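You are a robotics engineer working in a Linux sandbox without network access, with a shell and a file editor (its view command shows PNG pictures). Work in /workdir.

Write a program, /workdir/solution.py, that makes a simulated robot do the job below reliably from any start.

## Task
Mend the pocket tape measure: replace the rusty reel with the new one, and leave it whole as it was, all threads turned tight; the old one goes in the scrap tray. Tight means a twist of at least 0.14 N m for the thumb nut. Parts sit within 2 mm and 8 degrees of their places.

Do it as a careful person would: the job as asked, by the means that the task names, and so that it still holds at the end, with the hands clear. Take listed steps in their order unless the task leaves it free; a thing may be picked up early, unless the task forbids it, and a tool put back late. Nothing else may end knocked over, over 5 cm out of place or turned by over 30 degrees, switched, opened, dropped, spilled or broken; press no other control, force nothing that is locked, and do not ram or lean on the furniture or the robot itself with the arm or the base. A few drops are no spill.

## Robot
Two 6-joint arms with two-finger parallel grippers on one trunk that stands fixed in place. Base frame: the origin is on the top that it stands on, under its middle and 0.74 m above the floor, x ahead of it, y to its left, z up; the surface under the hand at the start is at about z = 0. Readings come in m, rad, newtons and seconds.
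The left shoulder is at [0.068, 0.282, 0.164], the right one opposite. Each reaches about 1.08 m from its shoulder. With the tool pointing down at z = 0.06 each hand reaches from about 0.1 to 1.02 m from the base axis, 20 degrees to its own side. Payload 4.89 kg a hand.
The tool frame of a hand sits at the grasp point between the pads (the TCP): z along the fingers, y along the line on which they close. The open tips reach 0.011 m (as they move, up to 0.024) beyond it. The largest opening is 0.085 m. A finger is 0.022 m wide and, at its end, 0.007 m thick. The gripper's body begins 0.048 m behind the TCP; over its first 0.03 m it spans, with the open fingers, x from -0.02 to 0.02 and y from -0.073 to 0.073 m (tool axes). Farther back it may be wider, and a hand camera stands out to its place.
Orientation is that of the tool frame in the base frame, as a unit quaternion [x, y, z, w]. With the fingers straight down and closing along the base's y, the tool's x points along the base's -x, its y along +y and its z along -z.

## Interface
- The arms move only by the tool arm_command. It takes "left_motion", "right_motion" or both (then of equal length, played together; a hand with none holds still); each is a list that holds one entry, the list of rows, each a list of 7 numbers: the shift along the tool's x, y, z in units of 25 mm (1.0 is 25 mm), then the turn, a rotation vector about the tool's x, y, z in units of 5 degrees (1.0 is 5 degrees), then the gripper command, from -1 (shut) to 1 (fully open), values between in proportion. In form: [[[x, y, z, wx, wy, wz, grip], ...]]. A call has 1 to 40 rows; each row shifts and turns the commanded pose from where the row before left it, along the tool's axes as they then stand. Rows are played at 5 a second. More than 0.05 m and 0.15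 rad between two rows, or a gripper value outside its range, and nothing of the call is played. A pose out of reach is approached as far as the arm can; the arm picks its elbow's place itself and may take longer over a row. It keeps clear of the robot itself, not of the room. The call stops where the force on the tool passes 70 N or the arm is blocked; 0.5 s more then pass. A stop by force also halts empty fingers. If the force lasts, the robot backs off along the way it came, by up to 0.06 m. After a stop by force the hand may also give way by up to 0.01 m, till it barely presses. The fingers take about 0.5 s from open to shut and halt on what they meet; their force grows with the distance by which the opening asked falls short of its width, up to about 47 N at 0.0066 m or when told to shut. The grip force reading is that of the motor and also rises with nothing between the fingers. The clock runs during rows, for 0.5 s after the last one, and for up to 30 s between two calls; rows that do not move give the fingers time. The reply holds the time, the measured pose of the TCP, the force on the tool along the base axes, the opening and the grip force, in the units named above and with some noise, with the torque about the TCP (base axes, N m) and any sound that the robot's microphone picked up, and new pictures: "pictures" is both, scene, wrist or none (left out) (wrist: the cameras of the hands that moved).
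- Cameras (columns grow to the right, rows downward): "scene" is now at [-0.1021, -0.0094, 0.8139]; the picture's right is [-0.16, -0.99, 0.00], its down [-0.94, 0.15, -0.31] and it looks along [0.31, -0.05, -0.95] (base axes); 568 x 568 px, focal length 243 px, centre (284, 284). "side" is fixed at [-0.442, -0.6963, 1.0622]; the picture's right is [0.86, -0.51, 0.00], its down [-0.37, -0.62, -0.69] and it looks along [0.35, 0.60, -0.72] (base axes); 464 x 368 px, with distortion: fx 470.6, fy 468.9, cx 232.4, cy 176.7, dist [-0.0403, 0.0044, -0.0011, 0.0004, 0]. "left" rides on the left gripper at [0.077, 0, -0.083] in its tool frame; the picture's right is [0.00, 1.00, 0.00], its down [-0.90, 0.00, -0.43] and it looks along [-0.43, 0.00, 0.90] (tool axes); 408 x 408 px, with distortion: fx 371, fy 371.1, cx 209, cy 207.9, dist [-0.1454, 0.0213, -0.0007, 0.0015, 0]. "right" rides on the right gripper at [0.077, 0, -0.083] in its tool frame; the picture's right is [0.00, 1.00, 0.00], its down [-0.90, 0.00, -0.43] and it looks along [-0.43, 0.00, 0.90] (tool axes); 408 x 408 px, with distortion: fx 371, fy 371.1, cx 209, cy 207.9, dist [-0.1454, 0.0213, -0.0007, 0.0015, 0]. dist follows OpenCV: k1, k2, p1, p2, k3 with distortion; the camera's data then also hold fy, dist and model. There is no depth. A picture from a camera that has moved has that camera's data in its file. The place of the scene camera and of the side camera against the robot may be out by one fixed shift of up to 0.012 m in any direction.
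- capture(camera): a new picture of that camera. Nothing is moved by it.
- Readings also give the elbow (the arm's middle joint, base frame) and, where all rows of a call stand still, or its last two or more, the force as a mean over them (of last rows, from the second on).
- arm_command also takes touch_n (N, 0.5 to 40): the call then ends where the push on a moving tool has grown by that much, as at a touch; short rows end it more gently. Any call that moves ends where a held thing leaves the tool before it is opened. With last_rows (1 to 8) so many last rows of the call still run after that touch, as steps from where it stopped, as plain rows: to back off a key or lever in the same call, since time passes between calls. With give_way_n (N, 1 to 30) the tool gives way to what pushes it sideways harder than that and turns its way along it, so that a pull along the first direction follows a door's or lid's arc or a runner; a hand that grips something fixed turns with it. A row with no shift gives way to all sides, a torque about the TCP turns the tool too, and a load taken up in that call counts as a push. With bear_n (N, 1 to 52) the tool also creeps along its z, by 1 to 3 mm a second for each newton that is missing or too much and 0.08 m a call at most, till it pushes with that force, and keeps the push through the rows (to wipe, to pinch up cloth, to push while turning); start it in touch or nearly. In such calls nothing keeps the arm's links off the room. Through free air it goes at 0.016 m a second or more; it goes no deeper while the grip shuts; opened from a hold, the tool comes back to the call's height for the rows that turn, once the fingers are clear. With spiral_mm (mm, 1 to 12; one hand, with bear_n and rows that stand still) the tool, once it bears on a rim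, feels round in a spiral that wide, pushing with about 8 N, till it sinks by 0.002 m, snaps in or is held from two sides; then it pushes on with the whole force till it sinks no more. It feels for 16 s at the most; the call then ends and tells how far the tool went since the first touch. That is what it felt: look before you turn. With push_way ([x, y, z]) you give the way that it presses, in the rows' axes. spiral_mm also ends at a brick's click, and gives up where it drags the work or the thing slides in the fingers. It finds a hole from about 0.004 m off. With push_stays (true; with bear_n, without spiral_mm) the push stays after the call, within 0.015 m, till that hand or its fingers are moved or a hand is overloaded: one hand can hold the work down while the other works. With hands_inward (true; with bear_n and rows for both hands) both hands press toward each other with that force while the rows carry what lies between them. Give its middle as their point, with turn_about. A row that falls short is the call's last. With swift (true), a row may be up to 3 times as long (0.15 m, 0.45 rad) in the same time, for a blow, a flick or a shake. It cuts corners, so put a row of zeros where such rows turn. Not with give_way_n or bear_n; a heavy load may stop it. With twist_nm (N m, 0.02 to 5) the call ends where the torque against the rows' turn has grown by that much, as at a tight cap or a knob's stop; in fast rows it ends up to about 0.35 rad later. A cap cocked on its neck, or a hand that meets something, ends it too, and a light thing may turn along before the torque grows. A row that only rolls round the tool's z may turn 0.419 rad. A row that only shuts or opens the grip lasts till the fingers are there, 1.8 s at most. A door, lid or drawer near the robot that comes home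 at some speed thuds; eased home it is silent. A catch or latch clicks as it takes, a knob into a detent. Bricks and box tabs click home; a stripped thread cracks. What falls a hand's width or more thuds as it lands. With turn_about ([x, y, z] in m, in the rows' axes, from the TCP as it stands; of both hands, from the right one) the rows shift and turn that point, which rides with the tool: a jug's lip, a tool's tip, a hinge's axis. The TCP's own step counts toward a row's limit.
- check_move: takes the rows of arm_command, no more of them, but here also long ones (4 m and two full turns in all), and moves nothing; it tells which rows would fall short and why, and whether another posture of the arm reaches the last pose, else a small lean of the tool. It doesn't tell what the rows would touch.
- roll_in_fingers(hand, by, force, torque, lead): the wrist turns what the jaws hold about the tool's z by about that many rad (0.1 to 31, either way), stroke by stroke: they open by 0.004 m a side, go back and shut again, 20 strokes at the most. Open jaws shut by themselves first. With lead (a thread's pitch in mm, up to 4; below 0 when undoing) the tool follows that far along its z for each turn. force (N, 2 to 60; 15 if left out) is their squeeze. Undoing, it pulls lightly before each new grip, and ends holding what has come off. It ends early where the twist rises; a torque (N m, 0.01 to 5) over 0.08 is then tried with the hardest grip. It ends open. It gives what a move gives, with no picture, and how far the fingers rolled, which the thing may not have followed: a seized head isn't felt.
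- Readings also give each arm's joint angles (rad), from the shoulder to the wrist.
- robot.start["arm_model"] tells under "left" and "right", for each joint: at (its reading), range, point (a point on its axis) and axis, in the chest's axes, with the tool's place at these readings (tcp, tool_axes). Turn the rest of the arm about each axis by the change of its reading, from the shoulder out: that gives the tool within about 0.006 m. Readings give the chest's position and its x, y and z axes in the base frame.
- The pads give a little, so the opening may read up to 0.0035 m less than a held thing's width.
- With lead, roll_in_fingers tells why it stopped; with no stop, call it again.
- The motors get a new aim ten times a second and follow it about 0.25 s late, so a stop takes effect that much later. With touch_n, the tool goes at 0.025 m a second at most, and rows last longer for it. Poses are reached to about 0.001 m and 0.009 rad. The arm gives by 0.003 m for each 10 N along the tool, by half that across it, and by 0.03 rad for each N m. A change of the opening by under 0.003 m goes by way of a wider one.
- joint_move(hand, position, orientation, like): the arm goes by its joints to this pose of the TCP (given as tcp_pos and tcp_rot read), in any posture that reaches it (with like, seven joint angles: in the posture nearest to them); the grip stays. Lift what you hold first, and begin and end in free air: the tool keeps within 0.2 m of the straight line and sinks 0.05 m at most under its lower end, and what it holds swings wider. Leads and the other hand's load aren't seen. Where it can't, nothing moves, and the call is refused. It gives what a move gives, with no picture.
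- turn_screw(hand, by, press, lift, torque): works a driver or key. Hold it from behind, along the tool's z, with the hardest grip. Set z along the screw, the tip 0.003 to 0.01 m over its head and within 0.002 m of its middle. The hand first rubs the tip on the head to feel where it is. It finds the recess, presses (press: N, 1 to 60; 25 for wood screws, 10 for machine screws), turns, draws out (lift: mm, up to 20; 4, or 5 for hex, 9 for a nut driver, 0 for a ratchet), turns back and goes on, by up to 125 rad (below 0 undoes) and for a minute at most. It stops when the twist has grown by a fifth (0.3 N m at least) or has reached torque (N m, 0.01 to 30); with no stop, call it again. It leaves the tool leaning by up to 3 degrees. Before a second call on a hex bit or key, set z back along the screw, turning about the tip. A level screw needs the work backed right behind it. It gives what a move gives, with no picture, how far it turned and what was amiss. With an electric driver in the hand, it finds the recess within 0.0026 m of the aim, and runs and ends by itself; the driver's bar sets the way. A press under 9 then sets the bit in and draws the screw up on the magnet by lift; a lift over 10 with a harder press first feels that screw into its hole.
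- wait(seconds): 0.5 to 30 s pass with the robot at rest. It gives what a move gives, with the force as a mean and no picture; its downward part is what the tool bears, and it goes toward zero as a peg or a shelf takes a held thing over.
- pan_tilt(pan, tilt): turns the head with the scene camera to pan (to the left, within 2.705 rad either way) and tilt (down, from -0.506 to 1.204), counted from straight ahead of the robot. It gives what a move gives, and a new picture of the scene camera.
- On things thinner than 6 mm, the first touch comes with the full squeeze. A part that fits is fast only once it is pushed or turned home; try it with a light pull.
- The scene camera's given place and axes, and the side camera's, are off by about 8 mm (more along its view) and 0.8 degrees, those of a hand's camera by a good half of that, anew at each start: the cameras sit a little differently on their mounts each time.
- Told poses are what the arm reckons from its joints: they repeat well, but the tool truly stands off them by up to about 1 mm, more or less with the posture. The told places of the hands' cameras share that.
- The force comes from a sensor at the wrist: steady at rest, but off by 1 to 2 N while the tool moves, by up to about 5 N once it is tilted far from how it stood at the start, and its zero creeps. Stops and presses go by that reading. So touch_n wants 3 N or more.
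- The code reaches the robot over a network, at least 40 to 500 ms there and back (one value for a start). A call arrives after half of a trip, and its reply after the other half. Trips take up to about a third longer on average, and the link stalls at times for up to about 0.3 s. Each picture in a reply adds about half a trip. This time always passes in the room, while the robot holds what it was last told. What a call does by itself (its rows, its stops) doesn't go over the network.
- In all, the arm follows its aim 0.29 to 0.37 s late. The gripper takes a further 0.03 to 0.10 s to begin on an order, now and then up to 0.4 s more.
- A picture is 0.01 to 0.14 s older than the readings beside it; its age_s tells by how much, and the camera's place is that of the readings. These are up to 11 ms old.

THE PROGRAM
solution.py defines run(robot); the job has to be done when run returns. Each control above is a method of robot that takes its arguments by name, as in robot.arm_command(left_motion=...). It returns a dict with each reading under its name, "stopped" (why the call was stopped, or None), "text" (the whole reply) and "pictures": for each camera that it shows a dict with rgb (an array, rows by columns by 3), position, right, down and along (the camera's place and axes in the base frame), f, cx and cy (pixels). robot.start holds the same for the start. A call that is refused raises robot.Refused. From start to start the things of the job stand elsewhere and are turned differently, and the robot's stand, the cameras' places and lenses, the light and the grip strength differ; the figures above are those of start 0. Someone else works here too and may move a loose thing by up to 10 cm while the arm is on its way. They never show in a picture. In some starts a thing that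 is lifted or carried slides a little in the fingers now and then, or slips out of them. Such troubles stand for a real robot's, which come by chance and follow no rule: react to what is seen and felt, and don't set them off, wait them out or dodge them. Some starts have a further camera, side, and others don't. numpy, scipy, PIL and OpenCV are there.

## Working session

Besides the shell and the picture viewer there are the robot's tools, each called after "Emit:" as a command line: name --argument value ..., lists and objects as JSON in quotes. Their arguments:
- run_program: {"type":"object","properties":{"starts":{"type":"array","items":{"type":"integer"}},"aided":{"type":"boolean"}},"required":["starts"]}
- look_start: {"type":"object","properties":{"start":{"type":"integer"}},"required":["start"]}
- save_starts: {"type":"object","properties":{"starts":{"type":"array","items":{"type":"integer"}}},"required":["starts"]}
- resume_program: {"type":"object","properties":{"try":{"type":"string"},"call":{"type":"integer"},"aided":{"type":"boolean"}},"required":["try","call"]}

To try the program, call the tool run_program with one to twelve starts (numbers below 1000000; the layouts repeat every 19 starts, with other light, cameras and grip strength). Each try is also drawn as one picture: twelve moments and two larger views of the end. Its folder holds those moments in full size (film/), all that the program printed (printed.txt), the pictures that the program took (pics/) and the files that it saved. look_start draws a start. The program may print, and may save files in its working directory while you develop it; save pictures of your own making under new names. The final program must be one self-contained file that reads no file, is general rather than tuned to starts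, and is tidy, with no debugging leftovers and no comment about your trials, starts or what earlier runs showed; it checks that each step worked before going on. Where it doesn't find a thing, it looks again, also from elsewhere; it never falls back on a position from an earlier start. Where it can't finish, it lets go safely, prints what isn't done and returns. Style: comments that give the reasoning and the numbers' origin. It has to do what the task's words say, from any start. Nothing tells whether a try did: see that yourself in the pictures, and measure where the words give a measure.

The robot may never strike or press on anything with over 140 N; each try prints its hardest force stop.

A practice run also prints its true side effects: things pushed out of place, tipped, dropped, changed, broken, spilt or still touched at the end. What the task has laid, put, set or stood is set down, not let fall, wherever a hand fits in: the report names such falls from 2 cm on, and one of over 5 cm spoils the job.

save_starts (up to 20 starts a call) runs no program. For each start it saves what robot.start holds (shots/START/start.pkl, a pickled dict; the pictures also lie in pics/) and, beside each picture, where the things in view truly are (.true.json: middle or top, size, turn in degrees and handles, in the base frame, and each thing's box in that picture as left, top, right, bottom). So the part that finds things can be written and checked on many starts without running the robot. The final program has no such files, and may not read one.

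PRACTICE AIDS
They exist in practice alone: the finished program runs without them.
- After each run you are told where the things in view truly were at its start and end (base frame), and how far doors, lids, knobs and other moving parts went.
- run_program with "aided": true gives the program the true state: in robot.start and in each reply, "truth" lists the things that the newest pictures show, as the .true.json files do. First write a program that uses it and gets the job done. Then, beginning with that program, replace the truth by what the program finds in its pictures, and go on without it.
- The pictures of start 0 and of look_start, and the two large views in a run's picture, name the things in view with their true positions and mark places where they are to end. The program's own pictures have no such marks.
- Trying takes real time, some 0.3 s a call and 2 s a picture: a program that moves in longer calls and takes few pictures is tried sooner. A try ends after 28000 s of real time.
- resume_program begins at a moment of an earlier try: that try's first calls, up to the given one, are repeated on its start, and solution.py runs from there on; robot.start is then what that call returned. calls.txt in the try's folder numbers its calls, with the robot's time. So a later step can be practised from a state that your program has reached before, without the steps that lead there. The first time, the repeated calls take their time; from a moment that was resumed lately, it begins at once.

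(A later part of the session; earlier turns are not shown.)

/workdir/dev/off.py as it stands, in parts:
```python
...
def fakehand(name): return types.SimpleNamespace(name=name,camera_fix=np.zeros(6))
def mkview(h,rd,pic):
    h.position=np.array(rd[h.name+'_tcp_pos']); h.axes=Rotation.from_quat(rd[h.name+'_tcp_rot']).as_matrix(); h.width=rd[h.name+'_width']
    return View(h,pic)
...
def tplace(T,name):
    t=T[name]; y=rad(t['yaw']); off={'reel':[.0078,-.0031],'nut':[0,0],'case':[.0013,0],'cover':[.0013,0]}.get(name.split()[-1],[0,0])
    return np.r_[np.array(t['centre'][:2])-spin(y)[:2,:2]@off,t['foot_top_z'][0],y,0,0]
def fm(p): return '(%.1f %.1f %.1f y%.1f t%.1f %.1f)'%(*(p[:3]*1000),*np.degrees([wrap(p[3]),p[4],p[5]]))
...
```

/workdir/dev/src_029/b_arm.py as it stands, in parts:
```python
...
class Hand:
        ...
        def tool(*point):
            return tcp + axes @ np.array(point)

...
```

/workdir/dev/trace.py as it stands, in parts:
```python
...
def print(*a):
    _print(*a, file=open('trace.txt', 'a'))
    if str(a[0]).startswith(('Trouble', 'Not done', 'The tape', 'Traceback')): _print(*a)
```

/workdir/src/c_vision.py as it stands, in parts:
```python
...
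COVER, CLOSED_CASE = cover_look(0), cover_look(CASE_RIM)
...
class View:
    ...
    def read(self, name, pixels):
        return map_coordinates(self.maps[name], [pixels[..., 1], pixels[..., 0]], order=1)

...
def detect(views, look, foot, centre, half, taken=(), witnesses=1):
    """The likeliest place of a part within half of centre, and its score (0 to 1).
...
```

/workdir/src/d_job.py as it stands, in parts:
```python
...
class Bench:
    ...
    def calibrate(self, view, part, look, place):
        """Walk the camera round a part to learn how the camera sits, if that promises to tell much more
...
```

```bash
cd /workdir; grep -h "calib" runs/02[3-9]_*/trace.txt runs/030*/trace.txt | sed 's/.*calib//' | tr -d '[]' | awk '{m=0; for(i=6;i<=8;i++){a=$i<0?-$i:$i; if(a>m)m=a}; s=0; for(i=3;i<=5;i++){a=$i<0?-$i:$i; if(a>s)s=a}; if(m>19||s>11)print}' | sort -u | head -40; grep -h "calib" runs/02[3-9]_*/trace.txt | wc -l
cat > /tmp/c1.py <<'EOF'
exec(open('/workdir/dev/off.py').read())
import pickle
log=pickle.load(open('/workdir/runs/030_start16/log.pkl','rb'))[:60]
rd={}; caps=[]; T={}
for i,(name,kw,rep) in enumerate(log):
    rd.update(rep); T=dict(T,**{t['name']:t for t in rep.get('truth') or [] if 'centre' in t})
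    if name=='capture' and 12<=i<=23: caps.append((i,dict(rd),rep['pictures'][kw['camera']]))
pickle.dump((caps,T),open('/tmp/c16.pkl','wb'))
h=fakehand('right'); V=[mkview(h,r,p) for i,r,p in caps]
for (i,r,p),v in zip(caps,V): print(i,v.tcp*1000,np.degrees(np.arctan2(v.tool[1,0],v.tool[0,0])))
t=tplace(T,'tape measure case'); print(fm(t))
found=[detect([v],CLOSED_CASE,0,t,0.03) for v in V]; print([(fm(p),round(s,2)) for p,s in found])
_f=fit
def fit(*a,**k):
    r=_f(*a,**k); print(fm(r[0]),'%.2f'%r[1],h.camera_fix*1000); return r
calibrate(V,CLOSED_CASE,np.median([p for p,_ in found],0))
cv2.imwrite('/tmp/m.png',np.vstack([np.hstack([v.picture['rgb'][...,::-1] for v in V[k:k+3]]) for k in (0,3)]))
EOF
python3 /tmp/c1.py
```

```text
 left 0.073  -2.3  -2.4   2.2  -2.5  13.4 -25.9 0.78
 left 0.073  3.1  0.3  6.9  3.4 11.3 26.4 0.80
 left 0.073  6.2  4.5  0.7  5.4 -2.8 27.2 0.77
 left 0.073 -2.8 -2.1  1.2  0.5 -0.9 27.7 0.65
 left 0.096   1.8  -0.1  -3.   -2.2 -20.5  11.6 0.98
 left 0.096   2.9   1.4 -11.2   2.3  -1.   -3.2 0.99
 left 0.096 -0.4 -6.  -1.1 -5.9 -0.2 22.1 0.99
 left 0.096 -3.3  5.8 11.2 -2.5 -5.6 -9.1 0.98
 right 0.072  11.1  -0.9  11.1  -2.1 -44.9  97.8 0.98
 right 0.073  0.6 -2.2  2.2  5.8  3.7 30.6 1.00
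 right 0.073 -0.8  2.4  1.3 -4.3  1.3 28.3 0.81
 right 0.096   0.3  -3.2   0.3  -2.4  10.8 -28.8 0.93
 right 0.096   1.4  -4.    9.9  -6.6   2.2 -23.6 0.98
 right 0.096   2.1   2.    7.5   1.  -10.   21.8 0.98
 right 0.096  -4.7  -4.3  -3.3  -0.5   6.1 -34.4 0.90
 right 0.096  1.4 -4.  16.4 -9.4  2.8 -2.3 0.95
 right 0.096  2.3 -3.6 13.4  0.5 -6.3 -6.3 0.97
 right 0.096  2.8 -3.8 13.4 -1.1 -9.4  1.9 0.97
 right 0.096  3.  -1.8 15.4  4.7 -2.4  9.2 0.97
115
13 [138.3 -21.4  74.9] -1.1456517173568415
15 [133.3  -5.5  74.7] 28.822640448486155
17 [137.1 -29.1  74.6] -11.364215047807239
19 [124.  -49.1  74.8] -51.07918774590866
21 [101.8 -56.9  74.6] -91.4582043972962
23 [135.9 -42.6 150.2] -31.32433180677118
(108.0 -22.2 0.0 y-39.0 t0.0 0.0)
[('(102.9 -22.1 0.0 y0.0 t0.0 0.0)', 0.46), ('(102.6 -24.1 0.0 y0.0 t0.0 0.0)', 0.45), ('(102.5 -22.5 0.0 y0.0 t0.0 0.0)', 0.46), ('(104.0 -17.3 0.0 y0.0 t0.0 0.0)', 0.55), ('(107.4 -16.0 0.0 y0.0 t0.0 0.0)', 0.57), ('(105.5 -21.0 0.0 y0.0 t0.0 0.0)', 0.81)]
(107.2 -22.3 0.0 y-34.0 t0.0 0.0) 1.00 [  9.5  -0.5  11.6   0.1 -39.   84.1]
(107.2 -22.2 0.0 y-43.7 t0.0 0.0) 0.95 [  9.5  -0.5  11.6   0.1 -39.   84.1]
(107.2 -22.2 0.0 y-43.7 t0.0 0.0) 0.95 [  9.5  -0.5  11.6   0.1 -39.   84.1]
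(107.2 -22.3 0.0 y-44.3 t0.0 0.0) 0.98 [ 11.1  -0.9  11.1  -2.1 -44.9  97.8]
```

View /tmp/m.png

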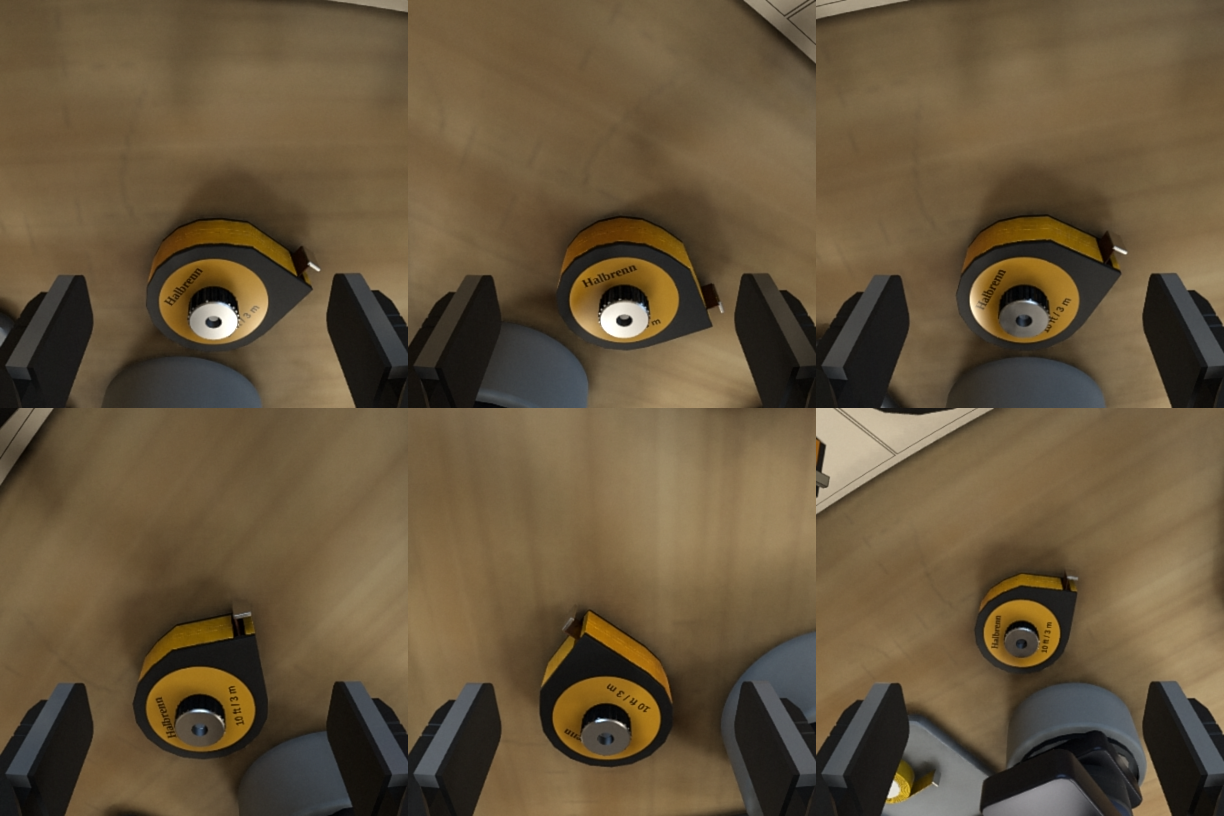

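```bash
cd /workdir; ls; wc -l src/*.py; cat dev/proxy.py; cat build.sh
```

```text
build.sh
dev
pics
runs
shots
solution.py
src
start0
    47 src/a_head.py
   376 src/b_arm.py
   501 src/c_vision.py
  1037 src/d_job.py
  1961 total
import pickle, time, traceback
class Proxy:
    """Development only: records every call and reply."""
    def __init__(s, robot):
        s._r = robot; s.start = robot.start; s.Refused = robot.Refused; s.log = [('start', {}, robot.start)]; s.truth = {}; s.clock = 0
        s._take(robot.start)
        if 'arm_model' not in s.start: s.start = dict(s.start, arm_model={'left': {'point': [[0.06, 0.42, 0]]}, 'right': {'point': [[0.06, -0.42, 0]]}})
        s.start.setdefault('pictures', {})
    def _take(s, rep):
        s.clock = rep.get('clock', s.clock)
        for t in rep.get('truth') or []:
            if 'centre' in t: s.truth[t['name']] = t
    def __getattr__(s, name):
        def f(**kw):
            rep = getattr(s._r, name)(**kw); s.log.append((name, kw, rep)); s._take(rep); return rep
        return f
    def save(s): pickle.dump(s.log, open('log.pkl', 'wb'))
_run = run
def run(robot):
    global PROXY
    PROXY = Proxy(robot)
    try: _run(PROXY)
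    except BaseException: traceback.print_exc(); print(traceback.format_exc())
    finally: PROXY.save()
#!/bin/bash
# ./build.sh [dev]: join the sources into solution.py
cd /workdir
cat src/a_head.py src/b_arm.py src/c_vision.py src/d_job.py > solution.py
[ "$1" = dev ] && cat dev/trace.py dev/proxy.py >> solution.py
python3 -c "import ast;ast.parse(open('solution.py').read());exec(open('solution.py').read())"
```

```bash
cd /workdir; cat src/a_head.py src/b_arm.py
```

```text
"""Replace the rusty reel of a pocket tape measure."""
from dataclasses import dataclass
from itertools import product

import cv2
import numpy as np
from scipy.ndimage import map_coordinates
from scipy.optimize import least_squares
from scipy.spatial.transform import Rotation

UP = np.array([0.0, 0.0, 1.0])
rad = np.radians


class Trouble(Exception):
    """A step did not work. The caller may try it again or give up."""


def wrap(angle):
    return (angle + np.pi) % (2 * np.pi) - np.pi


def unit(angle):
    return np.stack([np.cos(angle), np.sin(angle), np.zeros_like(angle)], -1)


def spin(angle):
    return Rotation.from_rotvec(angle * UP).as_matrix()


def pose(xy, z, yaw, lean=0.0, bank=0.0):
    """A state of a hand: its TCP, and fingers down with the camera's side (tool x) toward yaw.

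    lean tips the hand to the camera's side, bank to that of a finger (tool y). The yaw is not wrapped,
    so that it also tells on which side of its range the last joint stands.
    """
    return np.array([xy[0], xy[1], z, yaw, lean, bank], float)


def tool_axes(states):
    return Rotation.from_euler("ZYX", states[..., 3:] + [0, 0, np.pi]).as_matrix()


def raised(states, by):
    return states + [0, 0, by, 0, 0, 0]


# --------------------------------------------------------------------------------------
# The arms.
# --------------------------------------------------------------------------------------

# Link lengths and offsets, read from robot.start["arm_model"].
SHOULDER_Z, UPPER_ARM, FOREARM = 0.164, 0.425, 0.392
UPPER_OFFSET, WRIST_OFFSET, WRIST_1, WRIST_2, WRIST_TO_TCP = 0.138, 0.134, 0.127, 0.1, 0.242
PAN_LIMIT, ROLL_LIMIT, ELBOW_LIMITS = 2.32, 2.92, (0.3, 2.8)     # a little inside the joints' ranges
NEAREST_WRIST = 0.22                            # nearer to its base the first joint has to race
FULL_OPENING, FINGER_WIDTH, FINGER_THICKNESS = 0.085, 0.022, 0.007
GIVE = 0.0003                                   # m for each N along the tool

# The camera mast as capsules (end, end, radius with a margin), measured in the scene pictures:
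# the leaning pole, the round foot and the two long edges of the plate between them.
MAST = [((0, 0, 0.11), (-0.12, 0, 0.8), 0.026), ((0, 0, 0), (0, 0, 0.02), 0.056),
        ((0.058, 0.013, 0.1), (-0.1, 0.013, 0.1), 0.014),
        ((0.058, -0.013, 0.1), (-0.1, -0.013, 0.1), 0.014)]
# check_move refuses poses that bring links closer than about these distances, or into this capsule.
OWN_MARGIN, OTHER_MARGIN = 0.031, 0.023
BEHIND_MAST = ((-0.047, 0, 0.28), (-0.155, 0, 0.8), 0.048)
# The leaflet leans back from its foot: half its width, half its depth and its height.
LEAFLET = np.array([0.21, 0.0965, 0.265])
LEAFLET_MARGIN = 0.02
TRAVEL_Z = 0.34                                 # fingertips pass over the leaflet
FAR_X = 0.42                                    # a wrist stays well short of the wall
HOVER_Z = 0.075                                 # fingertips pass over everything else


def tip_reach(width):
    """How far the fingertips stand out beyond the TCP: they advance on an arc as they shut."""
    return 0.0247 - 0.0137 * (width / FULL_OPENING) ** 2.4


def segment_distance(points, a, b):
    along = b - a
    t = ((points - a) * along).sum(-1) / ((along * along).sum(-1) + 1e-12)
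    return np.linalg.norm(points - a - np.clip(t, 0, 1)[..., None] * along, axis=-1)


def leaflet_distance(points, pose):
    """Distance from the wedge that the leaflet fills. Its y axis points away from its face."""
    x, y, z = np.moveaxis((points - [pose[0], pose[1], 0]) @ spin(pose[2]), -1, 0)
    half_width, half_depth, height = LEAFLET
    slope = np.arctan2(height, 2 * half_depth - 0.01)
    face = z * np.cos(slope) - (y + half_depth) * np.sin(slope)
    return np.max([face, abs(x) - half_width, y - half_depth, z - height], 0)


class Hand:
    """One arm: where it is, what it may touch, and how it gets somewhere."""

    def __init__(self, robot, name, readings):
        self.robot, self.name, self.readings = robot, name, readings
        self.side = 1 if name == "left" else -1
        self.base = np.array(robot.start["arm_model"][name]["point"][0][:2])
        self.other = None
        self.fixtures = MAST + [BEHIND_MAST]
        self.leaflet = None
        self.camera_fix = np.zeros(6)   # how the camera truly sits on its mount
        self.calibration = 0.0          # what that knowledge is worth
        self.load = 0.0                 # radius of what is carried
        self.opening = self.width       # the opening last asked for
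        self.gripped = 0.0              # the opening that the last grip came to
        self.aim, self.aim_axes = self.position, self.axes

    # ---- readings
    def reading(self, key):
        return np.array(self.readings[f"{self.name}_{key}"], float)

    @property
    def position(self):
        return self.reading("tcp_pos")

    @property
    def axes(self):
        return Rotation.from_quat(self.reading("tcp_rot")).as_matrix()

    @property
    def width(self):
        return float(self.reading("width"))

    @property
    def push(self):
        return self.reading("wrist_force")[2]

    def unwrapped_yaw(self, axes):
        joints = self.reading("joint angles")
        near = np.pi + self.side * (joints[6] - joints[0])
        return near + wrap(np.arctan2(axes[1, 0], axes[0, 0]) - near)

    @property
    def state(self):
        """The commanded state."""
        x, y, z = self.aim_axes[2]
        return pose(self.aim, self.aim[2], self.unwrapped_yaw(self.aim_axes), -np.arcsin(x), np.arctan2(-y, -z))

    def at_height(self, z):
        return pose(self.aim, z, *self.state[3:])

    # ---- geometry
    def pan(self, wrist_xy):
        reach = np.asarray(wrist_xy)[..., :2] - self.base
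        sideways = np.arcsin(np.minimum(WRIST_OFFSET / np.linalg.norm(reach, axis=-1), 1))
        return np.arctan2(reach[..., 1], reach[..., 0]) + self.side * sideways

    def yaws(self, xy, step=rad(5)):
        """All yaws that the last joint allows above xy."""
        return self.pan(xy) + np.pi + np.arange(-ROLL_LIMIT + 0.03, ROLL_LIMIT, step)

    def in_range(self, yaws, wrist_xy):
        """These yaws, shifted by whole turns to where the last joint is nearest to its middle."""
        middle = self.pan(wrist_xy) + np.pi
        return middle + wrap(yaws - middle)

    def links(self, states, width):
        """The arm as capsules (end, end, radius) in the elbow-up posture, and its room within joint limits."""
        tcp, axes = states[:, :3], tool_axes(states)
        wrist3 = tcp - WRIST_TO_TCP * axes[..., 2]
        pan = self.pan(wrist3)
        out = unit(pan)
        inward = self.side * np.cross(out, UP)
        fifth_axis = self.side * np.cross(inward, axes[..., 2])
        wrist2 = wrist3 - WRIST_2 * fifth_axis / np.linalg.norm(fifth_axis, axis=1)[:, None]
        upright_roll = states[:, 3] - np.pi - pan
        roll = np.arctan2(-(fifth_axis * axes[..., 1]).sum(1), -(fifth_axis * axes[..., 0]).sum(1))
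        roll = upright_roll + wrap(roll - upright_roll)
        wrist1 = wrist2 - WRIST_1 * inward
        shoulder = np.r_[self.base, SHOULDER_Z] + 0 * tcp
        ahead, above = ((wrist1 - shoulder) * out).sum(1), wrist1[:, 2] - SHOULDER_Z
        cosine = (ahead ** 2 + above ** 2 - UPPER_ARM ** 2 - FOREARM ** 2) / (2 * UPPER_ARM * FOREARM)
        bend = np.arccos(np.clip(cosine, -1, 1))
        lift = np.arctan2(ahead, above) - np.arctan2(FOREARM * np.sin(bend), UPPER_ARM + FOREARM * np.cos(bend))
        elbow = shoulder + UPPER_ARM * (np.sin(lift)[:, None] * out + np.cos(lift)[:, None] * UP)

        def tool(*point):
            return tcp + axes @ np.array(point)

        pad, knuckle = width / 2 + 0.005, 0.037 + width / 7
        capsules = [
            (shoulder - SHOULDER_Z * UP, shoulder - 0.12 * UP, 0.076),
            (shoulder - 0.1 * UP, shoulder + 0.02 * UP, 0.06),
            (shoulder + 0.04 * inward, shoulder + 0.158 * inward, 0.06),
            (shoulder + UPPER_OFFSET * inward, elbow + UPPER_OFFSET * inward, 0.052),
            (elbow + 0.02 * inward, elbow + 0.15 * inward, 0.057),
            (elbow, wrist1, 0.04),
            (wrist1 - 0.02 * inward, wrist2, 0.042),
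            (1.2 * wrist2 - 0.2 * wrist3, wrist3, 0.042),
            (tool(0, 0, -0.262), tool(0, 0, -0.115), 0.04),
            (tool(0, -0.03, -0.095), tool(0, 0.03, -0.095), 0.028),
            (tool(0, -knuckle, -0.064), tool(0, knuckle, -0.064), 0.022),
            (tool(0.04, 0, -0.12), tool(0.082, 0, -0.095), 0.022),
            (tool(0, pad, 0.01), tool(0, knuckle, -0.055), 0.013),
            (tool(0, -pad, 0.01), tool(0, -knuckle, -0.055), 0.013)]
        if self.load:
            capsules.append((tool(0, 0, 0.024), tool(0, 0, 0.024), self.load))
        # Joint limits count as 0.2 m for each radian.
        angles = [PAN_LIMIT - abs(pan), ROLL_LIMIT - abs(roll), bend - ELBOW_LIMITS[0], ELBOW_LIMITS[1] - bend]
        radius = np.linalg.norm(wrist3[:, :2] - self.base, axis=1)
        return capsules, np.minimum(0.2 * np.min(angles, 0), radius - NEAREST_WRIST)

    def clearance(self, states, width=None, other_states=None, meeting=False):
        """Room to spare (m, margins deducted) at each state; below zero it must not be used.

        Where the hands are meeting on purpose, the other gripper does not count.
        """
        states = np.atleast_2d(states)
        capsules, joint_room = self.links(states, self.width if width is None else width)
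        centres, radii = [], []
        for a, b, r in capsules[2:]:
            count = int(np.linalg.norm(b[0] - a[0]) / max(0.9 * r, 0.015)) + 2
            centres.append(a[:, None] + np.linspace(0, 1, count)[:, None] * (b - a)[:, None])
            radii.append(np.full(count, r))
        first_wrist = sum(map(len, radii[:4]))
        centres, radii = np.concatenate(centres, 1), np.concatenate(radii)

        other, _ = self.other.links(np.atleast_2d(self.other.state if other_states is None else other_states),
                                    FULL_OPENING)
        other = [(a[:, None], b[:, None], r + OTHER_MARGIN) for a, b, r in (other[:8] if meeting else other)]
        room = [(segment_distance(centres, np.array(a), np.array(b)) - radii - r).min(1)
                for a, b, r in self.fixtures + other]
        for a, b, r in capsules[:4]:
            gap = segment_distance(centres[:, first_wrist:], a[:, None], b[:, None]) - radii[first_wrist:]
            room.append(gap.min(1) - r - OWN_MARGIN)
        if self.leaflet is not None:
            room.append((leaflet_distance(centres, self.leaflet) - radii).min(1) - LEAFLET_MARGIN)
        # Toward the other arm the robot's own check takes the gripper's body for a wide ball.
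        body = (states[:, :3] - 0.1 * tool_axes(states)[..., 2])[:, None]
        room += [segment_distance(body, a, b)[:, 0] - r - 0.064 for a, b, r in other[:5]]
        return np.min(room + [joint_room], 0)

    def column_clearance(self, states, width):
        """For each state, the least clearance on the way down to it, with the other arm parked."""
        states = np.atleast_2d(states)
        columns = np.concatenate([raised(states, above) for above in (0, 0.022, 0.045)])
        return self.clearance(columns, width, self.other.park_state()).reshape(3, -1).min(0)

    # ---- planning
    def plan(self, goal, floor):
        """Waypoints to goal that keep clear and stay above floor (two random trees, then shortcuts)."""
        start, scale = self.state, np.array([1, 1, 1, 0.1, 0.25, 0.25])
        width = max(self.width, self.opening)
        # An end that is a little too close to something must still be left or reached.
        need = min(0, *self.clearance([start, goal], width)) - 0.001

        def free(a, b):
            count = int(np.linalg.norm((b - a) * scale) / 0.012) + 2
            return self.clearance(np.linspace(a, b, count), width).min() >= need

        if free(start, goal):
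            return [goal]
        random = np.random.default_rng(0)
        trees = [[[start]], [[goal]]]           # each node is kept as its path from the root
        for turn in range(1500):
            spread = 0.05 + turn / 1000
            low, high = np.minimum(start, goal), np.maximum(start, goal)
            sample = random.uniform(low - spread / scale, high + spread / scale)
            # The room is only known to be empty over the table, short of the wall.
            sample[0] = np.clip(sample[0], min(low[0], -0.1), max(high[0], FAR_X))
            sample[1] = np.clip(sample[1], -0.95, 0.95)
            sample[2] = np.clip(sample[2], floor, max(high[2], floor + turn / 1000))
            sample[4:] = np.clip(sample[4:], low[4:], high[4:])
            joined = []
            for tree in trees:
                path = min(tree, key=lambda p: np.linalg.norm((p[-1] - sample) * scale))
                if self.clearance(sample, width)[0] >= need and free(path[-1], sample):
                    tree.append(path + [sample])
                    joined.append(path)
            if len(joined) == 2:
                path = joined[0] + [sample] + joined[1][::-1]
                short, at = [], 0
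                while at < len(path) - 1:
                    at = next(k for k in range(len(path) - 1, at, -1) if k == at + 1 or free(path[at], path[k]))
                    short.append(path[at])
                return short
        raise Trouble(f"no clear way for the {self.name} hand")

    # ---- moving
    def row(self, shift=(0, 0, 0), turn=(0, 0, 0)):
        """One row for a shift in the base frame and a turn about the tool's axes; the aim follows it."""
        row = np.r_[self.aim_axes.T @ np.array(shift, float) / 0.025, np.degrees(turn) / 5,
                    np.clip(2 * self.opening / FULL_OPENING - 1, -1, 1)]
        self.aim = self.aim + shift
        self.aim_axes = self.aim_axes @ Rotation.from_rotvec(turn).as_matrix()
        return row.tolist()

    def line(self, goal, step=0.045):
        """Rows straight to a state, within the limits of 0.05 m and 0.15 rad a row."""
        change = np.asarray(goal, float) - self.state
        count = int(max(np.linalg.norm(change[:3]) / step, np.linalg.norm(change[3:]) / 0.135)) + 1
        rows = []
        for state in np.linspace(self.state, goal, count + 1)[1:]:
            turn = Rotation.from_matrix(self.aim_axes.T @ tool_axes(state)).as_rotvec()
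            rows.append(self.row(state[:3] - self.aim, turn))
        return rows

    def roll(self, angle, step=0.41):
        """Rows that turn the upright hand about the vertical (counter-clockwise from above)."""
        count = int(abs(angle) / step) + 1
        return [self.row(turn=(0, 0, -angle / count)) for _ in range(count)]

    def wiggle(self, radius):
        """Rows that spiral out to radius and back in, swinging 1 degree for each mm out of step with that."""
        count = np.arange(37.0)
        swell = radius * np.sin(np.pi * count / count[-1])
        shifts, turns = swell[:, None] * unit(count), rad(1000 * swell) * np.sin(0.62 * count)
        return [self.row(shift, (0, 0, turn)) for shift, turn in zip(np.diff(shifts, axis=0), np.diff(turns))]

    def still(self, count=1):
        return [self.row() for _ in range(count)]

    def run(self, rows, **options):
        """Play rows, 40 to a call, and keep the aim true. Returns why it stopped, or None."""
        stopped = None
        try:
            for first in range(0, len(rows), 40):
                reply = self.robot.arm_command(**{self.name + "_motion": [rows[first:first + 40]]}, **options)
                self.readings.update(reply)
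                stopped = reply["stopped"]
                if stopped:
                    break
        except self.robot.Refused as refusal:
            stopped = f"refused: {refusal}"
        if stopped and ("touch_n" not in options or "measured one" in stopped):
            self.aim, self.aim_axes = self.position, self.axes
        elif stopped or "bear_n" in options:
            self.aim = np.r_[self.aim[:2], self.position[2] - GIVE * max(self.push, 0)]
        return stopped

    def trust_readings(self, part):
        """In free air the true aim is near the measured pose; this keeps small errors from adding up."""
        self.aim = self.aim + part * (self.position - self.aim)
        turn = Rotation.from_matrix(self.aim_axes.T @ self.axes).as_rotvec()
        self.aim_axes = self.aim_axes @ Rotation.from_rotvec(part * turn).as_matrix()

    def travel(self, goal, floor=HOVER_Z):
        """Go to a state by a clear way that stays above floor, rising to it first."""
        floor = min(floor, goal[2])
        for _ in range(3):
            rows = self.line(self.at_height(floor), 0.02) if self.state[2] < floor - 0.002 else []
            for waypoint in self.plan(goal, floor):
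                rows += self.line(waypoint, 0.025 if self.load else 0.045)
            stopped = self.run(rows + self.still())
            arrived = not stopped and np.linalg.norm(self.position - goal[:3]) < 0.004
            self.trust_readings(0.5 if arrived else 1)
            if self.load and not self.holding:
                raise Trouble(f"the {self.name} hand lost its load at {np.round(self.position[:2], 3)}")
            if arrived:
                return
        raise Trouble(f"the {self.name} hand did not arrive ({stopped})")

    def rise(self, z, step=0.02):
        if self.state[2] < z:
            self.run(self.line(self.at_height(z), step))

    def feel_down(self, slow_from, lowest, force=3.0):
        """Sink until something is touched, and say whether it was.

        A stop takes 0.3 s, so from slow_from on the hand creeps, which keeps the push under 10 N.
        """
        for z, step, limit in ((slow_from, 0.005, force + 2), (lowest, 0.0012, force)):
            if self.state[2] > z + 0.0005 and self.run(self.line(self.at_height(z), step) + self.still(), touch_n=limit):
                return True
        return self.push > force

    def twist_at_rest(self, readings=1):
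        """The torque about the vertical. Straight after a move it still holds what the friction lets go of."""
        twists = []
        for _ in range(readings):
            self.readings.update(self.robot.wait(seconds=0.5))
            twists.append(self.reading("moment")[2])
        return float(np.mean(twists))

    def unload(self):
        """Take back what the arm has given, so that it does not spring down as the fingers open."""
        if self.push > 2:
            self.run(self.line(self.at_height(self.position[2]), 0.004))

    def fingers(self, opening):
        """A lone row for the grip lasts until the fingers are there."""
        self.opening = opening
        self.run(self.still())
        self.gripped = self.width

    @property
    def holding(self):
        return self.opening == 0 and self.width > max(0.002, 0.5 * self.gripped)

    def park_state(self):
        """Swung out and back with the upper arm upright, which frees all the table between the arms."""
        pan = self.side * rad(130)
        xy = self.base + (0.43 * unit(pan) + WRIST_OFFSET * self.side * np.cross(unit(pan), UP))[:2]
        return pose(xy, 0.5, pan + np.pi)

    def to_gate(self):
        """To the state over the work from which the arm swings out, high above anything on the table."""
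        xy = (0.28, self.side * 0.18)
        self.travel(pose(xy, TRAVEL_Z + 0.02, self.pan(xy) + np.pi),
                    TRAVEL_Z if self.state[2] > TRAVEL_Z - 0.01 else HOVER_Z)

    def park(self):
        if self.state[2] < TRAVEL_Z - 0.01:
            self.to_gate()
        self.travel(self.park_state(), TRAVEL_Z)


def make_hands(robot):
    readings = dict(robot.start)
    left, right = Hand(robot, "left", readings), Hand(robot, "right", readings)
    left.other, right.other = right, left
    for name, picture in robot.start["pictures"].items():
        if name not in ("left", "right"):
            for hand in (left, right):
                hand.fixtures.append((picture["position"], picture["position"], 0.07))
    return left, right
```

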